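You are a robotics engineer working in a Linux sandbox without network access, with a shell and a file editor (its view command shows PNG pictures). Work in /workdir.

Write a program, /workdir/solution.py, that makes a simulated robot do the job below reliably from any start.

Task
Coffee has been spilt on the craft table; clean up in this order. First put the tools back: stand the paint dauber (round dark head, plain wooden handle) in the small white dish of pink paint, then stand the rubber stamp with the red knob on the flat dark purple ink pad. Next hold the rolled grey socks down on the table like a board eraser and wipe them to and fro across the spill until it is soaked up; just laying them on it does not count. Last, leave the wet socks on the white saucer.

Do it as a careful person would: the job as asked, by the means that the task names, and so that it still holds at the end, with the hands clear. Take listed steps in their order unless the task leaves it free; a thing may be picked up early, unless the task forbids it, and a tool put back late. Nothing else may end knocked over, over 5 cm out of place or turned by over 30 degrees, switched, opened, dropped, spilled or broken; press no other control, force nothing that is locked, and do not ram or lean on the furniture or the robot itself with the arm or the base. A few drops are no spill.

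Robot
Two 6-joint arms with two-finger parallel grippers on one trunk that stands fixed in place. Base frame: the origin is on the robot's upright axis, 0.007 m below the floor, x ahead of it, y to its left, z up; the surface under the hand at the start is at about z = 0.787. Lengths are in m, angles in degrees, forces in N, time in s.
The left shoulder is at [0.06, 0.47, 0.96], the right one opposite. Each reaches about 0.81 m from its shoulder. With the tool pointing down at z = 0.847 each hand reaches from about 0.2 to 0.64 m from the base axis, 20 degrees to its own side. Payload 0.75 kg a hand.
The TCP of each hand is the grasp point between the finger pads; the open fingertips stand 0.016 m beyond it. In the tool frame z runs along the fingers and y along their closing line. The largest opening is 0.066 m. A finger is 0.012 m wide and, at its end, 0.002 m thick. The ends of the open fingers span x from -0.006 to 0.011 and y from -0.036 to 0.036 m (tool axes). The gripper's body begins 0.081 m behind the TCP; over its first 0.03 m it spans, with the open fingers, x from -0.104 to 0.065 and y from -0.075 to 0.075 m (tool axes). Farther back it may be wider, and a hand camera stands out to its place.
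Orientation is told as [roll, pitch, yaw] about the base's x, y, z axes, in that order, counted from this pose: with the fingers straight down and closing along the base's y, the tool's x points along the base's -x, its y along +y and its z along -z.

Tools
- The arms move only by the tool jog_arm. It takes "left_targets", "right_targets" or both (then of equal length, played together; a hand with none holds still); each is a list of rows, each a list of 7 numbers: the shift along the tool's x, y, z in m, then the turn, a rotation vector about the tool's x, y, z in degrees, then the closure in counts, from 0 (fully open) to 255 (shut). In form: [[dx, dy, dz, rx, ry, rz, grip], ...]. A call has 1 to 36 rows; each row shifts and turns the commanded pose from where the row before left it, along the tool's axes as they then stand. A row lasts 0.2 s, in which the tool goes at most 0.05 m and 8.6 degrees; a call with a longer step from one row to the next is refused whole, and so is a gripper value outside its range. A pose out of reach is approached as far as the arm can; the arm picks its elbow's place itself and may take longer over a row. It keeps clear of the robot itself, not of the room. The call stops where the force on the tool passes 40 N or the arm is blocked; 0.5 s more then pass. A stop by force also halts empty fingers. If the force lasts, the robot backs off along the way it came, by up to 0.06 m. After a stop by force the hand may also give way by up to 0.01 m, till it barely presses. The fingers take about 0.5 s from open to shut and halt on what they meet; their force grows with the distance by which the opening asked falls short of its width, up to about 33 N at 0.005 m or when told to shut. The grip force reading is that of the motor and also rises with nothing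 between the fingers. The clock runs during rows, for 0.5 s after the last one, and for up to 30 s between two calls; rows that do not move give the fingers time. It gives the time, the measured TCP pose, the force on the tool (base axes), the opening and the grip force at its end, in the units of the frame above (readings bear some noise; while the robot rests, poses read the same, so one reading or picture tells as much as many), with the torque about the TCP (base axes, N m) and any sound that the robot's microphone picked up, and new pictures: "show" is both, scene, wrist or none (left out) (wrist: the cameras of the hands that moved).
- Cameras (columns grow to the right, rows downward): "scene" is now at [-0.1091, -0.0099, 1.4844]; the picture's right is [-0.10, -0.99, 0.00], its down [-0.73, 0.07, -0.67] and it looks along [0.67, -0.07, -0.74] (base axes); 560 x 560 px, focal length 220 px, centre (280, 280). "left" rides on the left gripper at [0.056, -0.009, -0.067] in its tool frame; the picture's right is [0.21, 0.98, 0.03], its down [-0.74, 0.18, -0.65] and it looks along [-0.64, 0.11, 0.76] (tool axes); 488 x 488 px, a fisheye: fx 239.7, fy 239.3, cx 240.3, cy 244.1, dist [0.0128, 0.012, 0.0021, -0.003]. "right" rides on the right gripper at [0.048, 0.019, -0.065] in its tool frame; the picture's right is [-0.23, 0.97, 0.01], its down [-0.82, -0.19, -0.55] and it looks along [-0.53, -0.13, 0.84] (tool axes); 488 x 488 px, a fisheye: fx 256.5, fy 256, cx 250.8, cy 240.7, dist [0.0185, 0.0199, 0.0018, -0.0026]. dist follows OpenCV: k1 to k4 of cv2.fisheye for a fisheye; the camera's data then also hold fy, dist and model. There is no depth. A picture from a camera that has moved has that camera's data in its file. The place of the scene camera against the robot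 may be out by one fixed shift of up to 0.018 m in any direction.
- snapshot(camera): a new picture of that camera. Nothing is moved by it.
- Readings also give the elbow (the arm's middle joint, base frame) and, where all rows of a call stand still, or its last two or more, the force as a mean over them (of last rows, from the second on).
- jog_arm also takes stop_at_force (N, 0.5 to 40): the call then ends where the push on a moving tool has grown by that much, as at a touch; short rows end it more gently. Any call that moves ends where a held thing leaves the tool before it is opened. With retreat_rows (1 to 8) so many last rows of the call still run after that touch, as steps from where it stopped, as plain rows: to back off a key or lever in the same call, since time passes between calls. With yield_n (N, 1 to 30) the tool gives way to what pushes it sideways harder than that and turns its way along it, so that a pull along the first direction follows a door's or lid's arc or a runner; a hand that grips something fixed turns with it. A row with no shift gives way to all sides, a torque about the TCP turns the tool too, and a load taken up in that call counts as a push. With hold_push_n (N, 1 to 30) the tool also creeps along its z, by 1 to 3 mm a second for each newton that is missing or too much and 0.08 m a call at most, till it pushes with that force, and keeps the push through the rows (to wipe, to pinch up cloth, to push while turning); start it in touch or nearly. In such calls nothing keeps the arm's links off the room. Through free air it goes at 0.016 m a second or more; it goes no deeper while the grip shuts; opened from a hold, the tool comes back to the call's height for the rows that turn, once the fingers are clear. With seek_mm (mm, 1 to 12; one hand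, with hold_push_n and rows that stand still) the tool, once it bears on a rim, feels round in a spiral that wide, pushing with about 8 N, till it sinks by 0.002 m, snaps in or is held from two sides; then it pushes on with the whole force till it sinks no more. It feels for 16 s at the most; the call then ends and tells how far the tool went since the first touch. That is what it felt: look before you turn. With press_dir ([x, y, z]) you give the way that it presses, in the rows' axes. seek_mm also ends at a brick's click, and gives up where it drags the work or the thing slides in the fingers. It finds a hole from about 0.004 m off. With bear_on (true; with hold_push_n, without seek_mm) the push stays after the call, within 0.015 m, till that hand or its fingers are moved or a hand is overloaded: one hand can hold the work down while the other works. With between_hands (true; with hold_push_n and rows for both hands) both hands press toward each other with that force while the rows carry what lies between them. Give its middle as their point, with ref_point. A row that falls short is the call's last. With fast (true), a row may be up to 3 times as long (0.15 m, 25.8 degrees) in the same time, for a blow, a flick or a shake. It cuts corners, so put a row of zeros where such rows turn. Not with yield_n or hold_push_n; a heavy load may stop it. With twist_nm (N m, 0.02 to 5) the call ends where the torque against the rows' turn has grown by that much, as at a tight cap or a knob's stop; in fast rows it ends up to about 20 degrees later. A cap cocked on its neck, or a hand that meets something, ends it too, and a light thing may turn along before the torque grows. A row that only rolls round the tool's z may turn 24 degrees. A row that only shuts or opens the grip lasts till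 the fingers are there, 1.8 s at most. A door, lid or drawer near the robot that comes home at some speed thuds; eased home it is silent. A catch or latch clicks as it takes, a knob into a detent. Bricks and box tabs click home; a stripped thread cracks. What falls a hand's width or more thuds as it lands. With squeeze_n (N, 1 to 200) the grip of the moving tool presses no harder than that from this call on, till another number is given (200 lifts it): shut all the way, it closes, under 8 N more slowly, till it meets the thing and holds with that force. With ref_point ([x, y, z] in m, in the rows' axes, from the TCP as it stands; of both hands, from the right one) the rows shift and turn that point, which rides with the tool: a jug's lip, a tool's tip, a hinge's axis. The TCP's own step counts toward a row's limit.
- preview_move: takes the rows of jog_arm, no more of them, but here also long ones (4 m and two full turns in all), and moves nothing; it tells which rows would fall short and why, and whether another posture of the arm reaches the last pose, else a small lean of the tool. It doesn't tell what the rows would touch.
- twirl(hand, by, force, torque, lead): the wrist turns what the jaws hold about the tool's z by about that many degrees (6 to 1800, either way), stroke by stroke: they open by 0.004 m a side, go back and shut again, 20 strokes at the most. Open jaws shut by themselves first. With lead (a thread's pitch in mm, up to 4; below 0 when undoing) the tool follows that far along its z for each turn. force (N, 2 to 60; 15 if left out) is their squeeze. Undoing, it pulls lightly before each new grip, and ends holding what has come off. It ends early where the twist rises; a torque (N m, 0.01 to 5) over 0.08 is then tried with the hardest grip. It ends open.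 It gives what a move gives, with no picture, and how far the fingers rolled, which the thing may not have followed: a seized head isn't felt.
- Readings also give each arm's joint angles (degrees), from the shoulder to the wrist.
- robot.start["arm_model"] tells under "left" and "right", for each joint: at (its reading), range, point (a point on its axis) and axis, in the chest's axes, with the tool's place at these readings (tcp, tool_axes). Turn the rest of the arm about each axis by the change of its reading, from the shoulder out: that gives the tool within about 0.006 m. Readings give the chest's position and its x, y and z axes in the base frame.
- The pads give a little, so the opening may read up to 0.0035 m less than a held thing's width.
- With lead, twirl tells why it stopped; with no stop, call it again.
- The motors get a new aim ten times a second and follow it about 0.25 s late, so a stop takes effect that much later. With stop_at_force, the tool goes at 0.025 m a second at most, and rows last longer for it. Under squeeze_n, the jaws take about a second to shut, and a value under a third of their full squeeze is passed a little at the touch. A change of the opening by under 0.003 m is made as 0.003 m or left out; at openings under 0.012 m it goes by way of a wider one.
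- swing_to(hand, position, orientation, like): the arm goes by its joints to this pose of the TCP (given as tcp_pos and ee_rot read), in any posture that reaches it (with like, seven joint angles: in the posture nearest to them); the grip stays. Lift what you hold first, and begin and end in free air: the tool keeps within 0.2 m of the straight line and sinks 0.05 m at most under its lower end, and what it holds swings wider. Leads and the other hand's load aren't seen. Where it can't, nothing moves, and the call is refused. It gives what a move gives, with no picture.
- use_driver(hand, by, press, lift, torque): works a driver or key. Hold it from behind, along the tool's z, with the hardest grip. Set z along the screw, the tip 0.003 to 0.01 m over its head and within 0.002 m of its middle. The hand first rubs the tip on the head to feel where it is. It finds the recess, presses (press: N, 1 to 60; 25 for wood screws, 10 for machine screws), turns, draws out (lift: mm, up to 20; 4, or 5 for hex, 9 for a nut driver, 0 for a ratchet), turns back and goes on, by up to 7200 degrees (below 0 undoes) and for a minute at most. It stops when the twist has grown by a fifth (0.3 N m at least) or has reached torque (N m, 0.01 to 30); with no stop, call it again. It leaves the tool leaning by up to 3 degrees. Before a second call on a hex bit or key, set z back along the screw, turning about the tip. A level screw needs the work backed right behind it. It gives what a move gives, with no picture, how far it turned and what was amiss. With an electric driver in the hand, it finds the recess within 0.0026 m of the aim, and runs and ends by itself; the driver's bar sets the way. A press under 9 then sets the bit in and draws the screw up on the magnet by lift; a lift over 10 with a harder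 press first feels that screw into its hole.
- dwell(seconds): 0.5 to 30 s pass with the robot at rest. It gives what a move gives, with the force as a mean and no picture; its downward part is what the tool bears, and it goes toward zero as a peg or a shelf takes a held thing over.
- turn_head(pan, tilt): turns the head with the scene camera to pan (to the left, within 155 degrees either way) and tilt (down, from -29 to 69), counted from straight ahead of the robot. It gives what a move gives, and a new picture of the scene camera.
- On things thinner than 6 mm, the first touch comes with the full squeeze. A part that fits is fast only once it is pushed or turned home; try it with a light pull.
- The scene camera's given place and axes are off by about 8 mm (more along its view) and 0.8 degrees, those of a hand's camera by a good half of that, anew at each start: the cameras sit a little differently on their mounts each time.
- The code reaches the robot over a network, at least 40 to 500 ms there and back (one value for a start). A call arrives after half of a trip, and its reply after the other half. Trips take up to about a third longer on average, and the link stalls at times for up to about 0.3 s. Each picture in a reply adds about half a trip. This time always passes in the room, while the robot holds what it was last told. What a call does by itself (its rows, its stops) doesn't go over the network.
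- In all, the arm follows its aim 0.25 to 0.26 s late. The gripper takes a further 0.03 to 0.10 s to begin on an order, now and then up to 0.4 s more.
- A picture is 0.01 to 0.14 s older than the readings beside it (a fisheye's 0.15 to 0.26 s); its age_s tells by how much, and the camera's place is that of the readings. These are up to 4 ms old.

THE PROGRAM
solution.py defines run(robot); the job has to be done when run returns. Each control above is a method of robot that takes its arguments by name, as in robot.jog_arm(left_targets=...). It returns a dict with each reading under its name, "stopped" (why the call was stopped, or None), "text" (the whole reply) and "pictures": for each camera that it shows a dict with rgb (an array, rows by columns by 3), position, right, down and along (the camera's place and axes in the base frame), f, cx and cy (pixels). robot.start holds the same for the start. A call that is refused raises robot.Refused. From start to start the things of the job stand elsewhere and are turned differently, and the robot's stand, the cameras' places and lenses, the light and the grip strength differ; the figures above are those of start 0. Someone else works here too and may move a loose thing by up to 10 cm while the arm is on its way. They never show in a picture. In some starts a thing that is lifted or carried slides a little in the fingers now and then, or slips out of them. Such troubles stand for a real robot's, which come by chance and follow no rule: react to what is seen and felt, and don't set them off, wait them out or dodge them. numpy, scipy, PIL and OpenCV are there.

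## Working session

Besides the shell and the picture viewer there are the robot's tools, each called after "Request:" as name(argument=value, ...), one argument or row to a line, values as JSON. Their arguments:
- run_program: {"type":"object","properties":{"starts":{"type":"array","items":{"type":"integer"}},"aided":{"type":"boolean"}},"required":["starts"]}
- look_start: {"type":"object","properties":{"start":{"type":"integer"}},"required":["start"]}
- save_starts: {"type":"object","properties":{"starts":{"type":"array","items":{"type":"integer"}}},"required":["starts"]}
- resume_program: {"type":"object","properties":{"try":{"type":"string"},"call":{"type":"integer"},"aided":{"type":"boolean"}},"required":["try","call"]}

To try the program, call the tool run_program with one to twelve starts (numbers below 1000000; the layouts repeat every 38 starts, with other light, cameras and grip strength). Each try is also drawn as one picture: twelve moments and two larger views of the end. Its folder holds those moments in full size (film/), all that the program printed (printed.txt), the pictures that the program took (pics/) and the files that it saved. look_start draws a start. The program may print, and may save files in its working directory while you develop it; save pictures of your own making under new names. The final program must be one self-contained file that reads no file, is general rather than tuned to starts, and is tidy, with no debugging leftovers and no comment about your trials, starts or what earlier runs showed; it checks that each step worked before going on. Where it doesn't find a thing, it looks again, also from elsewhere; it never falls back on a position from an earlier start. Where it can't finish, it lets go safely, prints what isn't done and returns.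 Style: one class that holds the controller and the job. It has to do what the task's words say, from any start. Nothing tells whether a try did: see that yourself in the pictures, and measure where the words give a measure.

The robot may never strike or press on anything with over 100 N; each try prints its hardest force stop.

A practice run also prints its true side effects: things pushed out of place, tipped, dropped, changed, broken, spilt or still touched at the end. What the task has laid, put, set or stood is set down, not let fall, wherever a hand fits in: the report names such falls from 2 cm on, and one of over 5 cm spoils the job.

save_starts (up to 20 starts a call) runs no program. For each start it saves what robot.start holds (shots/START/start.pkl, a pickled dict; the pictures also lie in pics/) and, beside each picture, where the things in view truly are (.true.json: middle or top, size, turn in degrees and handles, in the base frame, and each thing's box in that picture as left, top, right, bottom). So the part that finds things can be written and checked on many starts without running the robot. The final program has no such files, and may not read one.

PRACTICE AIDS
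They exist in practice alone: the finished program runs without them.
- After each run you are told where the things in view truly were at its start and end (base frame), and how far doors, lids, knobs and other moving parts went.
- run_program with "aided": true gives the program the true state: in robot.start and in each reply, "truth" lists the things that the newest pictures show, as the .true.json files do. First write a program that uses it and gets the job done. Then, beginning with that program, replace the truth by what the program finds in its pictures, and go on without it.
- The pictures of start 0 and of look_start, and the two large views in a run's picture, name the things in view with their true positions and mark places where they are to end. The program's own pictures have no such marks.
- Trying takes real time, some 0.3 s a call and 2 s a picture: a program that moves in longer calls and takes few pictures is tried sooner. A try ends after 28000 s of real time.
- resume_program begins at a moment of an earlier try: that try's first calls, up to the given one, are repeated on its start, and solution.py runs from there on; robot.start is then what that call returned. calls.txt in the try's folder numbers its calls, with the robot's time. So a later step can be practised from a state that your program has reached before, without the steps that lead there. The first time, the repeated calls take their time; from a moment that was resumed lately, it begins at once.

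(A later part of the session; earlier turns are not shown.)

Request:
run_program(
  starts=[0,1,4,7,14,19],
  aided=true,
)

```text
start 0: the program ran to its end; ended at 18 s after 12 calls; force stops 0; side effects: none; picture: runs/005_start0/film.png
truly, at the start (base frame, m): paint dauber middle [0.634, -0.067, 0.829], turned -115.0 degrees; dish of pink paint middle [0.568, 0.022, 0.799], turned 50.0 degrees; rubber stamp middle [0.571, -0.149, 0.823], turned 28.0 degrees; ink pad middle [0.518, 0.17, 0.795], turned 106.0 degrees; rolled socks middle [0.417, -0.185, 0.812], turned 110.0 degrees; saucer middle [0.358, 0.209, 0.796], turned -167.0 degrees; ticket in a laminating pouch middle [0.599, 0.216, 0.787], turned -178.0 degrees; badge blank with its print middle [0.555, 0.333, 0.789], turned 98.0 degrees; label maker q key middle [0.555, -0.322, 0.826], slid to -0.0 (shut 0.0, open 0.003); label maker a key middle [0.546, -0.343, 0.826], slid to -0.0 (shut 0.0, open 0.003); label maker z key middle [0.538, -0.364, 0.826], slid to -0.0 (shut 0.0, open 0.003); label maker power switch middle [0.592, -0.293, 0.829], slid to 0.0 (shut 0.0, open 0.014); label maker w key middle [0.568, -0.335, 0.826], slid to -0.0 (shut 0.0, open 0.003); label maker s key middle [0.559, -0.356, 0.826], slid to -0.0 (shut 0.0, open 0.003); label maker x key middle [0.551, -0.377, 0.826], slid to -0.0 (shut 0.0, open 0.003); label maker e key middle [0.58, -0.347, 0.826], slid to -0.0 (shut 0.0, open 0.003)
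truly, at the end (base frame, m): paint dauber middle [0.634, -0.067, 0.829], turned -115.0 degrees; dish of pink paint middle [0.568, 0.022, 0.799], turned 50.0 degrees; rubber stamp middle [0.571, -0.149, 0.823], turned 28.0 degrees; ink pad middle [0.518, 0.17, 0.795], turned 106.0 degrees; rolled socks middle [0.417, -0.185, 0.812], turned 110.0 degrees; saucer middle [0.358, 0.209, 0.796], turned -167.0 degrees; plywood door sign middle [0.4, 0.64, 0.793], turned -88.0 degrees; label maker clear button middle [0.544, -0.405, 0.826], slid to -0.0 (shut 0.0, open 0.003); label maker z key middle [0.538, -0.364, 0.826], slid to -0.0 (shut 0.0, open 0.003); label maker x key middle [0.551, -0.377, 0.826], slid to -0.0 (shut 0.0, open 0.003); label maker c key middle [0.563, -0.39, 0.826], slid to -0.0 (shut 0.0, open 0.003); label maker a key middle [0.546, -0.343, 0.826], slid to -0.0 (shut 0.0, open 0.003); label maker v key middle [0.576, -0.403, 0.826], slid to -0.0 (shut 0.0, open 0.003); label maker s key middle [0.559, -0.356, 0.826], slid to -0.0 (shut 0.0, open 0.003); label maker d key middle [0.572, -0.369, 0.826], slid to -0.0 (shut 0.0, open 0.003); label maker b key middle [0.589, -0.415, 0.826], slid to -0.0 (shut 0.0, open 0.003)
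truly, parts that move: label maker q key slides from 0 (shut) to 3 (open) mm: -0 at the start, -0 to -0 on the way, -0 at the end; label maker a key slides from 0 (shut) to 3 (open) mm: -0 at the start, -0 to -0 on the way, -0 at the end; label maker z key slides from 0 (shut) to 3 (open) mm: -0 at the start, -0 to -0 on the way, -0 at the end; label maker power switch slides from 0 (shut) to 14 (open) mm: 0 at the start, 0 to 0 on the way, 0 at the end; label maker w key slides from 0 (shut) to 3 (open) mm: -0 at the start, -0 to -0 on the way, -0 at the end; label maker s key slides from 0 (shut) to 3 (open) mm: -0 at the start, -0 to -0 on the way, -0 at the end; label maker x key slides from 0 (shut) to 3 (open) mm: -0 at the start, -0 to -0 on the way, -0 at the end; label maker e key slides from 0 (shut) to 3 (open) mm: -0 at the start, -0 to -0 on the way, -0 at the end
dauber: it is out of reach
dauber: it is out of reach
dauber: it is out of reach
dauber: it is out of reach
dauber: it is out of reach
dauber: it is out of reach
dauber: it is out of reach
dauber: it is out of reach
dauber: it is out of reach
dauber: it is out of reach
Not done: the dauber not on the dish; the stamp not on the pad; the socks not on the saucer; the coffee not soaked up

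start 1: the program ran to its end; ended at 266 s after 102 calls; force stops 0; side effects: none; picture: runs/005_start1/film.png
truly, at the start (base frame, m): paint dauber middle [0.57, -0.003, 0.83], turned 55.0 degrees; dish of pink paint middle [0.543, 0.119, 0.8], turned 102.0 degrees; rubber stamp middle [0.517, -0.057, 0.823], turned -175.0 degrees; ink pad middle [0.487, 0.232, 0.795], turned 103.0 degrees; rolled socks middle [0.467, -0.194, 0.812], turned 97.0 degrees; saucer middle [0.345, 0.324, 0.797], turned -173.0 degrees; ticket in a laminating pouch middle [0.581, 0.303, 0.788], turned -174.0 degrees; label maker a key middle [0.571, -0.253, 0.826], slid to -0.0 (shut 0.0, open 0.003); label maker z key middle [0.559, -0.272, 0.826], slid to -0.0 (shut 0.0, open 0.003); label maker q key middle [0.583, -0.233, 0.826], slid to -0.0 (shut 0.0, open 0.003); label maker s key middle [0.582, -0.267, 0.826], slid to -0.0 (shut 0.0, open 0.003); label maker x key middle [0.57, -0.287, 0.826], slid to -0.0 (shut 0.0, open 0.003); label maker w key middle [0.593, -0.248, 0.826], slid to -0.0 (shut 0.0, open 0.003); label maker clear button middle [0.559, -0.313, 0.826], slid to -0.0 (shut 0.0, open 0.003); label maker power switch middle [0.625, -0.211, 0.829], slid to 0.0 (shut 0.0, open 0.014); label maker d key middle [0.592, -0.282, 0.826], slid to -0.0 (shut 0.0, open 0.003)
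truly, at the end (base frame, m): paint dauber middle [0.542, 0.122, 0.835], turned 48.0 degrees; dish of pink paint middle [0.543, 0.119, 0.8], turned 102.0 degrees; rubber stamp middle [0.493, 0.234, 0.838], turned -107.0 degrees; ink pad middle [0.488, 0.231, 0.795], turned 103.0 degrees; rolled socks middle [0.345, 0.327, 0.824], turned -113.0 degrees; saucer middle [0.346, 0.324, 0.797], turned -173.0 degrees; badge blank with its print middle [0.522, 0.534, 0.79], turned 168.0 degrees; plywood door sign middle [0.35, 0.71, 0.793], turned -84.0 degrees; gift card middle [0.503, -0.661, 0.788], turned -86.0 degrees; badge blank with its print middle [0.564, 0.593, 0.79], turned 177.0 degrees; label maker print button middle [0.605, -0.378, 0.826], slid to -0.0 (shut 0.0, open 0.003); badge blank with its print middle [0.598, 0.478, 0.79], turned 90.0 degrees; coaster with a transfer middle [0.513, 0.688, 0.789], turned -81.0 degrees; yarn ball middle [0.64, -0.506, 0.822], turned 50.0 degrees; ticket in a laminating pouch middle [0.581, 0.303, 0.788], turned -174.0 degrees; label maker q key middle [0.583, -0.233, 0.826], slid to -0.0 (shut 0.0, open 0.003)
truly, parts that move: label maker a key slides from 0 (shut) to 3 (open) mm: -0 at the start, -0 to -0 on the way, -0 at the end; label maker z key slides from 0 (shut) to 3 (open) mm: -0 at the start, -0 to -0 on the way, -0 at the end; label maker q key slides from 0 (shut) to 3 (open) mm: -0 at the start, -0 to -0 on the way, -0 at the end; label maker s key slides from 0 (shut) to 3 (open) mm: -0 at the start, -0 to -0 on the way, -0 at the end; label maker x key slides from 0 (shut) to 3 (open) mm: -0 at the start, -0 to -0 on the way, -0 at the end; label maker w key slides from 0 (shut) to 3 (open) mm: -0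 at the start, -0 to -0 on the way, -0 at the end; label maker clear button slides from 0 (shut) to 3 (open) mm: -0 at the start, -0 to -0 on the way, -0 at the end; label maker power switch slides from 0 (shut) to 14 (open) mm: 0 at the start, 0 to 0 on the way, 0 at the end
Done.

start 4: the program ran to its end; ended at 226 s after 91 calls; force stops 0; side effects: none; picture: runs/005_start4/film.png
truly, at the start (base frame, m): paint dauber middle [0.44, -0.21, 0.816], turned 173.0 degrees; dish of pink paint middle [0.494, -0.004, 0.786], turned 6.0 degrees; rubber stamp middle [0.533, -0.166, 0.81], turned -118.0 degrees; ink pad middle [0.417, 0.14, 0.781], turned 98.0 degrees; rolled socks middle [0.301, -0.474, 0.799], turned 62.0 degrees; saucer middle [0.299, 0.053, 0.784], turned -110.0 degrees; label maker print button middle [0.469, -0.385, 0.813], slid to -0.0 (shut 0.0, open 0.003); label maker m key middle [0.487, -0.402, 0.813], slid to -0.0 (shut 0.0, open 0.003); label maker n key middle [0.502, -0.391, 0.813], slid to -0.0 (shut 0.0, open 0.003); label maker clear button middle [0.533, -0.337, 0.813], slid to -0.0 (shut 0.0, open 0.003); label maker b key middle [0.516, -0.38, 0.813], slid to -0.0 (shut 0.0, open 0.003); label maker v key middle [0.531, -0.369, 0.813], slid to -0.0 (shut 0.0, open 0.003); label maker l key middle [0.478, -0.434, 0.813], slid to -0.0 (shut 0.0, open 0.003); label maker k key middle [0.493, -0.424, 0.813], slid to -0.0 (shut 0.0, open 0.003); label maker j key middle [0.507, -0.413, 0.813], slid to -0.0 (shut 0.0, open 0.003); label maker c key middle [0.545, -0.358, 0.813], slid to -0.0 (shut 0.0, open 0.003)
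truly, at the end (base frame, m): paint dauber middle [0.489, -0.009, 0.822], turned -143.0 degrees; dish of pink paint middle [0.494, -0.004, 0.786], turned 6.0 degrees; rubber stamp middle [0.42, 0.143, 0.825], turned -47.0 degrees; ink pad middle [0.417, 0.141, 0.781], turned 98.0 degrees; rolled socks middle [0.301, 0.059, 0.811], turned 152.0 degrees; saucer middle [0.301, 0.057, 0.784], turned -107.0 degrees; label maker l key middle [0.478, -0.434, 0.813], slid to -0.0 (shut 0.0, open 0.003); label maker p key middle [0.484, -0.457, 0.813], slid to -0.0 (shut 0.0, open 0.003); label maker print button middle [0.469, -0.385, 0.813], slid to -0.0 (shut 0.0, open 0.003); label maker k key middle [0.493, -0.424, 0.813], slid to -0.0 (shut 0.0, open 0.003); label maker o key middle [0.498, -0.446, 0.813], slid to -0.0 (shut 0.0, open 0.003); label maker m key middle [0.487, -0.402, 0.813], slid to -0.0 (shut 0.0, open 0.003); plywood door sign middle [0.337, 0.597, 0.78], turned -90.0 degrees; label maker i key middle [0.513, -0.435, 0.813], slid to -0.0 (shut 0.0, open 0.003); label maker j key middle [0.507, -0.413, 0.813], slid to -0.0 (shut 0.0, open 0.003); label maker n key middle [0.502, -0.391, 0.813], slid to -0.0 (shut 0.0, open 0.003)
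truly, parts that move: label maker print button slides from 0 (shut) to 3 (open) mm: -0 at the start, -0 to -0 on the way, -0 at the end; label maker m key slides from 0 (shut) to 3 (open) mm: -0 at the start, -0 to -0 on the way, -0 at the end; label maker n key slides from 0 (shut) to 3 (open) mm: -0 at the start, -0 to -0 on the way, -0 at the end; label maker clear button slides from 0 (shut) to 3 (open) mm: -0 at the start, -0 to -0 on the way, -0 at the end; label maker b key slides from 0 (shut) to 3 (open) mm: -0 at the start, -0 to -0 on the way, -0 at the end; label maker v key slides from 0 (shut) to 3 (open) mm: -0 at the start, -0 to -0 on the way, -0 at the end; label maker l key slides from 0 (shut) to 3 (open) mm: -0 at the start, -0 to -0 on the way, -0 at the end; label maker k key slides from 0 (shut) to 3 (open) mm: -0 at the start, -0 to -0 on the way, -0 at the end
dauber: the dauber may have moved
Done.

start 7: the program ran to its end; ended at 415 s after 195 calls; force stops 9, the hardest at 41 N; side effects: saucer was pushed out of place; socks is still touched; picture: runs/005_start7/film.png
truly, at the start (base frame, m): paint dauber middle [0.531, -0.057, 0.82], turned 12.0 degrees; dish of pink paint middle [0.493, 0.128, 0.79], turned -180.0 degrees; rubber stamp middle [0.493, 0.006, 0.814], turned -97.0 degrees; ink pad middle [0.426, 0.258, 0.785], turned 76.0 degrees; rolled socks middle [0.337, -0.341, 0.803], turned -148.0 degrees; saucer middle [0.292, 0.3, 0.787], turned 27.0 degrees; gift card middle [0.43, -0.66, 0.778], turned -88.0 degrees; gift card middle [0.443, -0.819, 0.778], turned -83.0 degrees; ticket in a laminating pouch middle [0.537, 0.302, 0.778], turned -175.0 degrees; rubber stamp middle [0.596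, -0.727, 0.814], turned -85.0 degrees; badge blank with its print middle [0.533, 0.43, 0.78], turned 100.0 degrees; yarn ball middle [0.59, -0.526, 0.813], turned 30.0 degrees; badge blank with its print middle [0.591, 0.491, 0.78], turned 146.0 degrees; knitting mill yarn guide middle [0.733, -0.628, 0.96], slid to 0.0 (shut 0.0, open 0.014); badge blank with its print middle [0.487, 0.587, 0.78], turned -124.0 degrees; laminator mode dial middle [0.804, 0.228, 0.871], turned to 0.0 degrees (shut 0.0, open 120.0)
truly, at the end (base frame, m): paint dauber middle [0.49, 0.121, 0.825], turned 31.0 degrees; dish of pink paint middle [0.493, 0.128, 0.79], turned -180.0 degrees; rubber stamp middle [0.43, 0.253, 0.829], turned -83.0 degrees; ink pad middle [0.426, 0.258, 0.785], turned 76.0 degrees; rolled socks middle [0.325, 0.071, 0.811], turned 48.0 degrees; saucer middle [0.33, 0.072, 0.787], turned 31.0 degrees; ticket in a laminating pouch middle [0.537, 0.302, 0.778], turned -175.0 degrees; gift card middle [0.43, -0.66, 0.778], turned -88.0 degrees; yarn ball middle [0.59, -0.526, 0.813], turned 30.0 degrees; label maker middle [0.593, -0.283, 0.795], turned -92.0 degrees; badge blank with its print middle [0.533, 0.43, 0.78], turned 100.0 degrees; knitting mill yarn guide middle [0.733, -0.628, 0.96], slid to 0.0 (shut 0.0, open 0.014)
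truly, parts that move: knitting mill yarn guide slides from 0 (shut) to 14 (open) mm: 0 at the start, 0 to 0 on the way, 0 at the end; laminator mode dial turns from 0 (shut) to 120 (open) degrees: 0 at the start, 0 to 0 on the way, 0 at the end; label maker b key slides from 0 (shut) to 3 (open) mm: -0 at the start, -0 to -0 on the way, -0 at the end; label maker h key slides from 0 (shut) to 3 (open) mm: -0 at the start, -0 to -0 on the way, -0 at the end; label maker v key slides from 0 (shut) to 3 (open) mm: -0 at the start, -0 to -0 on the way, -0 at the end; label maker u key slides from 0 (shut) to 3 (open) mm: -0 at the start, -0 to -0 on the way, -0 at the end; label maker clear button slides from 0 (shut) to 3 (open) mm: -0 at the start, -0 to -0 on the way, -0 at the end; label maker q key slides from 0 (shut) to 3 (open) mm: -0 at the start, -0 to -0 on the way, -0 at the end
dauber: the dauber may have moved
socks: the left arm was stopped (stopped in row 2 (left hand): the force on the tool passed its limit at 40 N (the readings are from after the stop); the commanded pose is now the measured one)
socks: the left arm was stopped (stopped in row 2 (left hand): the force on the tool passed its limit at 40 N (the readings are from after the stop); the commanded pose is now the measured one)
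socks: the left arm was stopped (stopped in row 2 (left hand): the force on the tool passed its limit at 40 N (the readings are from after the stop); the commanded pose is now the measured one)
socks: the left arm was stopped (stopped in row 2 (left hand): the force on the tool passed its limit at 40 N (the readings are from after the stop); the commanded pose is now the measured one)
socks: the left arm was stopped (stopped in row 2 (left hand): the force on the tool passed its limit at 40 N (the readings are from after the stop); the commanded pose is now the measured one)
socks: the left arm was stopped (stopped in row 2 (left hand): the force on the tool passed its limit at 40 N (the readings are from after the stop); the commanded pose is now the measured one)
socks: the left arm was stopped (stopped in row 2 (left hand): the force on the tool passed its limit at 40 N (the readings are from after the stop); the commanded pose is now the measured one)
socks: the left arm was stopped (stopped in row 2 (left hand): the force on the tool passed its limit at 40 N (the readings are from after the stop); the commanded pose is now the measured one)
socks: the left arm was stopped (stopped in row 2 (left hand): the force on the tool passed its limit at 41 N (the readings are from after the stop); the commanded pose is now the measured one)
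Not done: the socks not on the saucer

start 14: the program ran to its end; ended at 318 s after 126 calls; force stops 0; side effects: none; picture: runs/005_start14/film.png
truly, at the start (base frame, m): paint dauber middle [0.442, -0.3, 0.821], turned 131.0 degrees; dish of pink paint middle [0.484, -0.028, 0.791], turned -52.0 degrees; rubber stamp middle [0.54, -0.149, 0.815], turned 166.0 degrees; ink pad middle [0.422, 0.082, 0.786], turned 85.0 degrees; rolled socks middle [0.241, -0.3, 0.804], turned -108.0 degrees; saucer middle [0.291, 0.144, 0.789], turned -5.0 degrees; label maker q key middle [0.452, -0.419, 0.817], slid to -0.0 (shut 0.0, open 0.003); label maker power switch middle [0.493, -0.395, 0.821], slid to 0.0 (shut 0.0, open 0.014); label maker a key middle [0.44, -0.439, 0.817], slid to -0.0 (shut 0.0, open 0.003); ticket in a laminating pouch middle [0.532, 0.124, 0.779], turned 179.0 degrees; label maker w key middle [0.463, -0.433, 0.817], slid to -0.0 (shut 0.0, open 0.003); label maker z key middle [0.429, -0.459, 0.817], slid to -0.0 (shut 0.0, open 0.003); label maker s key middle [0.451, -0.453, 0.817], slid to -0.0 (shut 0.0, open 0.003); label maker e key middle [0.473, -0.448, 0.817], slid to -0.0 (shut 0.0, open 0.003); label maker x key middle [0.44, -0.473, 0.817], slid to -0.0 (shut 0.0, open 0.003); label maker d key middle [0.462, -0.467, 0.817], slid to -0.0 (shut 0.0, open 0.003)
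truly, at the end (base frame, m): paint dauber middle [0.488, -0.028, 0.826], turned 150.0 degrees; dish of pink paint middle [0.484, -0.028, 0.791], turned -52.0 degrees; rubber stamp middle [0.436, 0.089, 0.83], turned -173.0 degrees; ink pad middle [0.422, 0.082, 0.786], turned 85.0 degrees; rolled socks middle [0.287, 0.148, 0.813], turned -145.0 degrees; saucer middle [0.29, 0.144, 0.789], turned -5.0 degrees; label maker z key middle [0.429, -0.459, 0.817], slid to -0.0 (shut 0.0, open 0.003); label maker clear button middle [0.43, -0.499, 0.817], slid to -0.0 (shut 0.0, open 0.003); label maker x key middle [0.44, -0.473, 0.817], slid to -0.0 (shut 0.0, open 0.003); label maker a key middle [0.44, -0.439, 0.817], slid to -0.0 (shut 0.0, open 0.003); label maker s key middle [0.451, -0.453, 0.817], slid to -0.0 (shut 0.0, open 0.003); label maker c key middle [0.451, -0.487, 0.817], slid to -0.0 (shut 0.0, open 0.003); label maker q key middle [0.452, -0.419, 0.817], slid to -0.0 (shut 0.0, open 0.003); label maker d key middle [0.462, -0.467, 0.817], slid to -0.0 (shut 0.0, open 0.003); label maker w key middle [0.463, -0.433, 0.817], slid to -0.0 (shut 0.0, open 0.003); label maker v key middle [0.462, -0.502, 0.817], slid to -0.0 (shut 0.0, open 0.003)
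truly, parts that move: label maker q key slides from 0 (shut) to 3 (open) mm: -0 at the start, -0 to -0 on the way, -0 at the end; label maker power switch slides from 0 (shut) to 14 (open) mm: 0 at the start, 0 to 0 on the way, 0 at the end; label maker a key slides from 0 (shut) to 3 (open) mm: -0 at the start, -0 to -0 on the way, -0 at the end; label maker w key slides from 0 (shut) to 3 (open) mm: -0 at the start, -0 to -0 on the way, -0 at the end; label maker z key slides from 0 (shut) to 3 (open) mm: -0 at the start, -0 to -0 on the way, -0 at the end; label maker s key slides from 0 (shut) to 3 (open) mm: -0 at the start, -0 to -0 on the way, -0 at the end; label maker e key slides from 0 (shut) to 3 (open) mm: -0 at the start, -0 to -0 on the way, -0 at the end; label maker x key slides from 0 (shut) to 3 (open) mm: -0 at the start, -0 to -0 on the way, -0 at the end
Not done: the coffee not soaked up

start 19: the program ran to its end; ended at 133 s after 39 calls; force stops 0; side effects: dauber tipped; dauber on the floor; dauber was dropped, not set down; picture: runs/005_start19/film.png
truly, at the start (base frame, m): paint dauber middle [0.55, -0.087, 0.823], turned -121.0 degrees; dish of pink paint middle [0.578, 0.026, 0.793], turned -141.0 degrees; rubber stamp middle [0.538, -0.264, 0.817], turned 19.0 degrees; ink pad middle [0.473, 0.24, 0.789], turned -89.0 degrees; rolled socks middle [0.498, -0.213, 0.806], turned -63.0 degrees; saucer middle [0.379, 0.085, 0.79], turned 100.0 degrees; ticket in a laminating pouch middle [0.57, 0.199, 0.781], turned -173.0 degrees; label maker z key middle [0.569, -0.344, 0.82], slid to -0.0 (shut 0.0, open 0.003); label maker a key middle [0.587, -0.33, 0.82], slid to -0.0 (shut 0.0, open 0.003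); label maker clear button middle [0.556, -0.383, 0.82], slid to -0.0 (shut 0.0, open 0.003); label maker x key middle [0.574, -0.361, 0.82], slid to -0.0 (shut 0.0, open 0.003); label maker q key middle [0.605, -0.315, 0.82], slid to -0.0 (shut 0.0, open 0.003); label maker s key middle [0.592, -0.347, 0.82], slid to -0.0 (shut 0.0, open 0.003); label maker c key middle [0.579, -0.379, 0.82], slid to -0.0 (shut 0.0, open 0.003); label maker w key middle [0.61, -0.332, 0.82], slid to -0.0 (shut 0.0, open 0.003); label maker d key middle [0.597, -0.364, 0.82], slid to -0.0 (shut 0.0, open 0.003)
truly, at the end (base frame, m): dish of pink paint middle [0.578, 0.026, 0.793], turned -141.0 degrees; rubber stamp middle [0.538, -0.264, 0.817], turned 19.0 degrees; ink pad middle [0.473, 0.24, 0.789], turned -89.0 degrees; rolled socks middle [0.498, -0.213, 0.806], turned -63.0 degrees; saucer middle [0.379, 0.085, 0.79], turned 100.0 degrees; yarn ball middle [0.614, -0.62, 0.816], turned 13.0 degrees; knitting mill yarn guide middle [0.805, -0.722, 0.963], slid to 0.0 (shut 0.0, open 0.014); label tape cartridge middle [0.748, -0.415, 0.803], turned -74.0 degrees; label maker middle [0.663, -0.421, 0.798], turned -74.0 degrees; rubber stamp middle [0.671, -0.826, 0.817], turned -83.0 degrees; knitting mill middle [0.915, -0.715, 0.868], turned -83.0 degrees; knitting mill needle ring middle [0.94, -0.712, 0.956], turned to -0.0 degrees (shut 0.0, open 360.0); gift card middle [0.503, -0.766, 0.781], turned -85.0 degrees; plywood door sign middle [0.334, 0.604, 0.787], turned -83.0 degrees; craft table top right drawer middle [0.717, -0.785, 0.642], slid to 0.0 (shut 0.0, open 0.518); coaster with a transfer middle [0.498, 0.583, 0.783], turned -80.0 degrees
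truly, parts that move: label maker z key slides from 0 (shut) to 3 (open) mm: -0 at the start, -0 to -0 on the way, -0 at the end; label maker a key slides from 0 (shut) to 3 (open) mm: -0 at the start, -0 to -0 on the way, -0 at the end; label maker clear button slides from 0 (shut) to 3 (open) mm: -0 at the start, -0 to -0 on the way, -0 at the end; label maker x key slides from 0 (shut) to 3 (open) mm: -0 at the start, -0 to -0 on the way, -0 at the end; label maker q key slides from 0 (shut) to 3 (open) mm: -0 at the start, -0 to -0 on the way, -0 at the end; label maker s key slides from 0 (shut) to 3 (open) mm: -0 at the start, -0 to -0 on the way, -0 at the end; label maker c key slides from 0 (shut) to 3 (open) mm: -0 at the start, -0 to -0 on the way, -0 at the end; label maker w key slides from 0 (shut) to 3 (open) mm: -0 at the start, -0 to -0 on the way, -0 at the end
dauber: it slipped out of the fingers
dauber: the hand's camera does not show the dauber where it was expected
dauber: the hand's camera does not show the dauber where it was expected
dauber: the hand's camera does not show the dauber where it was expected
dauber: the dauber has moved
dauber: the dauber has moved
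dauber: the dauber has moved
dauber: the dauber has moved
dauber: the dauber has moved
dauber: the dauber has moved
Not done: the dauber not on the dish; the stamp not on the pad; the socks not on the saucer; the coffee not soaked up
```

```bash
cd /workdir && ls && wc -l src/*.py && cat src/a_shapes.py src/b_vision.py
```

```text
base.py
build.sh
colstat.py
debug_tail.py
dev.py
dump.py
ed.py
exp1.py
exp2.py
fing.py
meas.py
mont.py
motion.py
pics
runs
shots
solution.py
src
start0
summ.py
t1.py
t2.py
t3.py
t4.py
t5.py
t6.py
t7.py
t8.py
t9.py
v
  114 src/a_shapes.py
  292 src/b_vision.py
  142 src/c_arms.py
  576 src/d_job.py
 1124 total
"""Clean the craft table: put the dauber and the stamp back, wipe up the coffee, leave the socks on the saucer.

The scene camera maps the table. Every grasp and every set-down is then steered by the hand's own camera,
which fits the outline of a simple solid model to the thing's colour. What no single arm can carry all the
way is set down on a free spot and taken up again by the other arm.
"""
from types import SimpleNamespace

import cv2
import numpy as np
from scipy import ndimage
from scipy.optimize import least_squares
from scipy.spatial.transform import Rotation

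UP = np.array([0.0, 0.0, 1.0])
ROUGH_TABLE_Z = 0.78
ZONE_LOW, ZONE_HIGH = np.array([0.18, -0.85]), np.array([0.76, 0.6])
CELL = 0.005
CELLS = np.stack(np.meshgrid(*(np.arange(a, b, CELL) for a, b in zip(ZONE_LOW, ZONE_HIGH)), indexing="ij"), -1)


# ---------------------------------------------------------------- small geometry

def turn(order, angles):
    """Rotation matrices from Euler angles in degrees, for any leading shape."""
    angles = np.asarray(angles, float)
    lead = angles.shape if len(order) == 1 else angles.shape[:-1]
    return Rotation.from_euler(order, angles.reshape(-1, len(order)), degrees=True).as_matrix().reshape(*lead, 3, 3)


def spin(vector):
    return Rotation.from_rotvec(vector).as_matrix()


def spin_of(matrix):
    return Rotation.from_matrix(matrix).as_rotvec()


def length(vectors):
    return np.linalg.norm(vectors, axis=-1)


def unit(vectors):
    return vectors / np.maximum(length(vectors), 1e-9)[..., None]


def bearing(vectors):
    return np.degrees(np.arctan2(vectors[..., 1], vectors[..., 0]))


def wrap(angle, period=360):
    return (angle + period / 2) % period - period / 2


def at_height(xy, z):
    xy = np.asarray(xy, float)[..., :2]
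    return np.concatenate([xy, np.broadcast_to(z, xy.shape[:-1])[..., None]], -1)


def ramp(value, zero, one):
    return np.clip((value - zero) / (one - zero), 0, 1)


def lookup(grid, points):
    """Values of a flat or a spatial map of the table at the given points."""
    index = (points[..., :grid.ndim] - at_height(ZONE_LOW, ROUGH_TABLE_Z)[:grid.ndim]) / CELL
    return ndimage.map_coordinates(grid.astype(np.float32), np.moveaxis(index, -1, 0), order=1, mode="nearest")


# ---------------------------------------------------------------- the things, as convex parts standing on z = 0

def lathe(*profile, sides=20):
    """Corners of a solid of revolution from (radius, height) pairs in mm."""
    angles = np.arange(sides) * 2 * np.pi / sides
    return np.array([(r * np.cos(a), r * np.sin(a), z) for r, z in profile for a in angles]) / 1000


def block(half_x, half_y, bottom, top):
    return np.array([(x, y, z) for x in (-half_x, half_x) for y in (-half_y, half_y) for z in (bottom, top)]) / 1000


def pillow(half_x, half_y, half_z, power=3.3):
    ball = lathe(*((np.cos(a), np.sin(a)) for a in np.linspace(-1.35, 1.35, 8)), sides=16)
    ball /= (np.abs(ball) ** power).sum(1, keepdims=True) ** (1 / power)
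    return (ball * (half_x, half_y, half_z) + (0, 0, half_z)) / 1000


def shape(colour, coloured, others=(), masking=(), window=None, is_round=True, size_spread=0.02, lean_spread=1.5, **facts):
    """`coloured` parts show the colour, `masking` parts hide some of it, and it is seen through the `window`."""
    corners = np.vstack(coloured)
    centre = (corners.min(0) + corners.max(0)) / 2
    return SimpleNamespace(colour=colour, coloured=coloured, masking=masking, window=window, is_round=is_round,
                           body=[*coloured, *masking, *others], centre=centre, size_spread=size_spread, lean_spread=lean_spread,
                           extent=length(corners - centre).max(), **facts)


SHAPES = {
    "dauber": shape("black", [lathe((20, 21), (20, 25.5), (18, 28))],
                    masking=[lathe((8, 28), (8, 85)), lathe((18, 0), (18.5, 21))],
                    lean_spread=4, grip_height=0.064, grip_width=(0.008, 0.024), most_tilt=55, home="dish"),
    "stamp": shape("red", [lathe((6, 42), (13.5, 56), (11, 68.5), (1, 72)), lathe((7.2, 23), (6, 43))],
                   others=[lathe((31, 0), (31, 23))],
                   lean_spread=4, grip_height=0.056, grip_width=(0.008, 0.032), most_tilt=55, home="pad"),
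    "socks": shape("grey", [pillow(40, 27.5, 24.5)], is_round=False, size_spread=0.03,
                   lean_spread=0.3, grip_height=0.037, grip_width=(0.015, 0.062), most_tilt=35, home="saucer"),
    "dish": shape("pink", [lathe((36.5, 15), (30, 17))], others=[lathe((34, 0), (42, 25))], window=lathe((41, 26)),
                  seat=0.006, leeway=0.018),
    "pad": shape("purple", [block(45, 30, 14, 15)], others=[block(50, 35, 0, 14)], is_round=False,
                 seat=0.015, leeway=0.018),
    "saucer": shape("white", [lathe((73, 17), (73, 20), (40, 3), sides=32)], size_spread=0.06,
                    seat=0.008, leeway=0.03),
}
TOOLS = ("dauber", "stamp")
ERRANDS = (*TOOLS, "socks")

# ---------------------------------------------------------------- cameras

FISHEYE_RIM = 1.09
FAIR_MATCH, GOOD_MATCH = 0.58, 0.7
OPEN_HALF = 0.033
# Corners of the +y finger, y counted from its pad: the two of its tip and the far ends of the edges that leave them.
FINGER = np.array([[-2.5, 0, 16], [7.4, 1.4, 16], [-19.9, 4.2, -40], [16.8, 16.4, -25]]) / 1000
FINGER_ROOT = np.array([[-6, 0, -5], [13, 0, -10], [-26, 5, -60], [22, 3, -60], [25, 30, -60], [0, 34, -60]]) / 1000


def white_balance(rgb):
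    """Channel gains that make the large pale surfaces of a picture neutral."""
    pixels = cv2.blur(rgb, (5, 5))[::3, ::3].reshape(-1, 3).astype(float)
    tints = np.log(pixels[(pixels.min(1) > 70) & (pixels.max(1) < 245)])
    tints -= tints.mean(1, keepdims=True)
    cast = np.zeros(3)
    for width in (0.2, 0.12, 0.08):
        pale = tints[np.abs(tints - cast).max(1) < width]
        if len(pale) > 50:
            cast = np.median(pale, 0)
    return np.exp(-cast)


def camera_of(picture):
    axes = np.array([picture["right"], picture["down"], picture["along"]], float).T
    return SimpleNamespace(rgb=np.ascontiguousarray(picture["rgb"], np.uint8), eye=np.array(picture["position"], float),
                           axes=spin(spin_of(axes)), centre=np.array([picture["cx"], picture["cy"]]),
                           focal=np.array([picture["f"], picture.get("fy", picture["f"])]),
                           lens=np.array(picture["dist"]) if picture.get("model") == "fisheye" else None)


def lens_stretch(view, angle):
    return np.polyval([*view.lens[::-1], 1], np.minimum(angle, 1.3) ** 2)


def project(view, points):
    local = (points - view.eye) @ view.axes
    if view.lens is None:
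        flat = local[..., :2] / np.maximum(local[..., 2:], 0.01)
    else:
        angle = np.arctan2(length(local[..., :2]), local[..., 2])
        flat = unit(local[..., :2]) * (angle * lens_stretch(view, angle))[..., None]
    return flat * view.focal + view.centre


def pixel_rays(view):
    flat = (np.moveaxis(np.indices(view.rgb.shape[:2])[::-1], 0, -1) - view.centre) / view.focal
    if view.lens is None:
        return unit(at_height(flat, 1.0)) @ view.axes.T
    angle = radius = length(flat)
    for _ in range(5):
        angle = radius / lens_stretch(view, angle)
    return at_height(unit(flat) * np.sin(angle)[..., None], np.cos(angle)) @ view.axes.T


def meet_level(view, rays, z):
    return view.eye + rays * ((z - view.eye[2]) / np.minimum(rays[..., 2:], -0.02))


def in_zone(points):
    return ((points[..., :2] > ZONE_LOW) & (points[..., :2] < ZONE_HIGH)).all(-1)


def sample(image, pixels):
    return ndimage.map_coordinates(image.astype(np.float32), [pixels[..., 1], pixels[..., 0]], order=1)


def mount_error(picture, tcp, tool):
    """Where a hand camera truly sits against its stated place (tool axes), from the edges of its open fingers."""
    view = camera_of(picture)
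    view.eye, view.axes = tool.T @ (view.eye - tcp), tool.T @ view.axes
    brightness = cv2.GaussianBlur(view.rgb, (0, 0), 1).max(2) / 100
    edges = ((FINGER[0], FINGER[2], (0, -1, 0), 16), (FINGER[1], FINGER[3], (0.7, 0.7, 0), 16),
             (FINGER[0], FINGER[1] * (1, 0, 1), (0, -1, 0), 4))
    points = np.vstack([np.linspace(a, b, 2 * n + 1)[1::2] for a, b, _, n in edges]) + (0, OPEN_HALF, 0)
    outward = np.vstack([[normal] * n for _, _, normal, n in edges])
    points, outward = (np.vstack([v, v * (1, -1, 1)]) for v in (points, outward))
    best = np.zeros(3)
    for count, step, width in ((9, 0.002, 0.0016), (3, 0.001, 0.001), (3, 0.0004, 0.0006)):
        trials = best + step * (np.indices([2 * count + 1] * 3).reshape(3, -1).T - count)
        outside, inside = (sample(brightness, project(view, points + side * outward - trials[:, None]))
                           for side in (width, -width))
        contrast = np.tanh(outside - inside).mean(1)
        best = trials[contrast.argmax()]
    return best, contrast.max()


def make_view(picture, gain, eye_shift):
    """A picture with its rays and its colours; brightness is counted in units of the table's."""
    view = camera_of(picture)
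    view.eye = view.eye + eye_shift
    view.rays = pixel_rays(view)
    view.hidden = (view.rays @ view.axes[:, 2] < np.cos(FISHEYE_RIM)) & (view.lens is not None)
    rgb = cv2.GaussianBlur(view.rgb.astype(np.float32), (0, 0), 0.4 if view.lens is None else 0.9)
    hue, view.sat, value = cv2.split(cv2.cvtColor((rgb * gain / 255).astype(np.float32), cv2.COLOR_RGB2HSV))
    view.hue = wrap(hue)
    wood = (view.hue > 22) & (view.hue < 50) & (view.sat > 0.25) & (view.sat < 0.56) & (value > 0.2)
    wood &= in_zone(meet_level(view, view.rays, ROUGH_TABLE_Z))
    view.wood_sat, level = (np.median(view.sat[wood]), np.percentile(value[wood], 60)) if wood.sum() > 200 else (0.43, 0.7)
    view.value = value / level
    view.masks = colour_masks(view)
    view.bare = np.minimum(view.masks["wood"] + view.masks["coffee"], 1)
    return view


def colour_masks(view):
    """How much each pixel has each colour, from 0 to 1."""
    hue, sat, value = view.hue, view.sat, view.value
    brown = ramp(hue, 2, 7) * ramp(hue, 52, 46)
    if view.lens is None:
        black = ramp(value * (1 + sat), 0.92, 0.62)
    else:
        black = ramp(value * (1 + sat), 0.72, 0.52) * ramp(value * (sat - 0.25), 0.06, 0.02)
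    return {
        "black": black,
        "red": ramp(hue, 12, 8) * ramp(hue, -19, -14) * ramp(sat, 0.4, 0.52) * ramp(value, 0.08, 0.16),
        "pink": ramp(hue, -2, -10) * ramp(hue, -65, -55) * ramp(sat, 0.22, 0.38) * ramp(value, 0.3, 0.45),
        "purple": ramp(hue, -60, -75) * ramp(hue, -122, -114) * ramp(sat, 0.3, 0.42) * ramp(value, 0.08, 0.16),
        "grey": ramp(sat, 0.28, 0.16) * ramp(value, 0.1, 0.2) * ramp(value, 1.15, 1.0),
        "white": ramp(sat, 0.28, 0.18) * ramp(value, 0.6, 0.8),
        "coffee": brown * ramp(sat - view.wood_sat, 0.07, 0.15) * ramp(value, 0.2, 0.3),
        "wood": brown * ramp(hue, 17, 23) * ramp(np.abs(sat - view.wood_sat), 0.16, 0.1) * ramp(value, 0.35, 0.45),
    }


# ---------------------------------------------------------------- finding things

def outline(eye, part):
    """The outline of a convex part on a plane at unit distance from the eye, and that plane's axes."""
    ahead = unit(part.mean(0) - eye)
    frame = np.linalg.svd(ahead[None])[2][[1, 2, 0]]
    frame[2] = ahead
    flat = flatten(unit(part - eye), frame)
    return flat[cv2.convexHull(flat.astype(np.float32), returnPoints=False)[:, 0]], frame


def flatten(rays, frame):
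    local = rays @ frame.T
    return local[:, :2] / np.maximum(local[:, 2:], 0.05)


def angle_outside(eye, part, rays):
    """By how much each ray misses a convex part; negative where it hits."""
    corners, frame = outline(eye, part)
    normals = unit((np.roll(corners, -1, 0) - corners)[:, ::-1] * (1, -1))
    return (flatten(rays, frame) @ normals.T - (normals * corners).sum(1)).max(1)


def silhouette(view, parts, grow=0):
    """The pixels that convex parts (base frame) cover, widened by `grow` pixels."""
    image = np.zeros(view.hidden.shape, np.uint8)
    for part in parts:
        corners, frame = outline(view.eye, part)
        border = np.linspace(corners, np.roll(corners, -1, 0), 8, endpoint=False, axis=1).reshape(-1, 2)
        pixels = project(view, view.eye + at_height(border, 1.0) @ frame)
        cv2.fillPoly(image, [np.round(pixels).astype(np.int32)], 1)
    return cv2.dilate(image, cv2.getStructuringElement(cv2.MORPH_ELLIPSE, (2 * grow + 1,) * 2)) > 0


def thing_at(name, foot, axes, size=1.0, match=0.0, in_view=0.0):
    return SimpleNamespace(name=name, foot=np.array(foot, float), axes=axes, size=size, match=match, in_view=in_view)


def lean_of(thing):
    return np.degrees(np.arccos(np.clip(thing.axes[2, 2], -1, 1)))


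def point_of(thing, local):
    return thing.foot + np.asarray(local) @ thing.axes.T


def body_of(thing):
    return [point_of(thing, part * thing.size) for part in SHAPES[thing.name].body]


def colour_gap(form, eye, rays):
    """Angle from each ray to the visible coloured region of a shape, all in the shape's own frame."""
    gap = np.min([angle_outside(eye, part, rays) for part in form.coloured], 0)
    for part in form.masking:
        if (part[:, 2].mean() - form.centre[2]) * (eye[2] - form.centre[2]) > 0:
            gap = np.maximum(gap, -angle_outside(eye, part, rays))
    if form.window is not None:
        gap = np.maximum(gap, angle_outside(eye, form.window, rays))
    return gap


def fit(view, guess, stages=(0.2, 0.07, 0.02)):
    """Move a guessed thing until its outline matches its colour in the view; `match` is their overlap, from 0 to 1."""
    form = SHAPES[guess.name]
    mask = view.masks[form.colour]
    height_spread, lean_spread = (0.0005, 0.3) if view.lens is None else (0.012, form.lean_spread)
    start = point_of(guess, form.centre)
    pixel = 1 / view.focal[0]
    spread = np.array([0.1, 0.1, height_spread, *np.radians([lean_spread] * 2), 1.0, form.size_spread, 0.5 * pixel])

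    def unpack(x):
        x = x * spread
        return start + x[:3], spin([x[3], x[4], 0]) @ spin(x[5] * UP) @ guess.axes, np.exp(x[6]), x[7]

    def gaps(x, rays):
        centre, axes, size, swell = unpack(x)
        return colour_gap(form, (view.eye - centre) @ axes / size + form.centre, rays @ axes) - swell

    def surroundings(x, count):
        towards = unpack(x)[0] - view.eye
        radius = np.arctan(form.extent / length(towards))
        rows, columns = np.nonzero(view.rays @ unit(towards) > np.cos(1.5 * radius + 2 * pixel))
        keep = np.random.default_rng(0).permutation(len(rows))[:count]
        index = rows[keep], columns[keep]
        return view.rays[index], mask[index], ~view.hidden[index], radius

    x = np.zeros(len(spread))
    for softness in stages:
        rays, seen, clear, radius = surroundings(x, int(150 / softness))
        soft = max(softness * radius, 0.6 * pixel)
        near = clear & (np.abs(gaps(x, rays)) < 3 * soft)
        if near.sum() < 12:
            return thing_at(guess.name, guess.foot, guess.axes)
        rays, seen, weight = rays[near], seen[near], 25 / np.sqrt(near.sum())
        x = least_squares(lambda x: np.r_[weight * (0.5 - 0.5 * np.tanh(gaps(x, rays) / soft) - seen), x], x,
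                          x_scale="jac", ftol=2e-3, max_nfev=12).x
    centre, axes, size, _ = unpack(x)
    rays, seen, clear, radius = surroundings(x, 4000)
    gap = gaps(x, rays)
    inside, seen = gap < 0, (seen > 0.5) & (gap < 0.3 * radius + pixel)
    overlap = (inside & seen & clear).sum() / max(((inside | seen) & clear).sum(), 0.25 * inside.sum(), 1)
    in_view = (inside & clear).sum() / max(inside.sum(), 1)
    return thing_at(guess.name, centre - axes @ form.centre * size, axes, size, overlap, in_view)


def from_above(view, image, z):
    """An image laid onto the table's grid at height z; zero where the camera does not see."""
    return sample(image * ~view.hidden, project(view, at_height(CELLS, z)))


def likely_places(view, form, level, allowed):
    """Places at height `level` with a patch of about this shape's colour and size, the likeliest first."""
    patches = from_above(view, view.masks[form.colour], level + form.centre[2])
    width = 0.55 * form.extent / CELL
    response = ndimage.gaussian_filter(patches, width) - ndimage.gaussian_filter(patches, 1.8 * width)
    peaks = allowed & (response > 0.04) & (response == ndimage.maximum_filter(response, int(3 * width)))
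    response *= 0.05 + ndimage.gaussian_filter(from_above(view, view.bare, level), 3 * width) ** 2
    return list(at_height(CELLS[peaks], level)[np.argsort(-response[peaks])[:6]])


def bare_around(view, thing):
    """How much of the ring around a thing is bare or wet table."""
    form = SHAPES[thing.name]
    centre = point_of(thing, form.centre)
    off_centre = length(view.rays - unit(centre - view.eye)) * length(centre - view.eye) / form.extent
    ring = (off_centre > 1.2) & (off_centre < 1.9) & ~view.hidden
    return view.bare[ring].mean() if ring.any() else 0.0


def find(view, name, level, allowed, expected=None):
    """The best match for a thing that rests at height `level` on one of the allowed cells, or None."""
    form = SHAPES[name]
    guesses = [thing_at(name, place, turn("z", yaw)) for place in likely_places(view, form, level, allowed)
               for yaw in ([0] if form.is_round else [0, 60, 120])] + ([expected] if expected else [])

    def merit(thing):
        return thing.match + 0.4 * bare_around(view, thing)

    guesses.sort(key=lambda guess: -merit(fit(view, guess, stages=(0.2,))))
    found = [fit(view, guess) for guess in guesses[:2]]
    return max((thing for thing in found if thing.match > FAIR_MATCH), key=merit, default=None)


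def hide_behind(view, front, name, grow):
    """Blank out where `front` may cover the named thing, but not where that thing's colour shows all the same."""
    view.hidden |= silhouette(view, body_of(front), grow) & (view.masks[SHAPES[name].colour] < 0.5)


def around(point, radius):
    return length(CELLS - point[:2]) < radius


def footprint(part):
    """The cells of the table under a convex part."""
    cells = np.zeros(CELLS.shape[:2], np.uint8)
    corners = np.round((part[:, :2] - ZONE_LOW) / CELL).astype(np.int32)[:, ::-1].copy()
    return cv2.fillConvexPoly(cells, cv2.convexHull(corners), 1) > 0


def distance_from(cells):
    return ndimage.distance_transform_edt(~cells) * CELL if cells.any() else np.ones(cells.shape)


def largest_patch(cells):
    labels, count = ndimage.label(cells)
    return labels == 1 + np.bincount(labels.ravel())[1:].argmax() if count else cells
```

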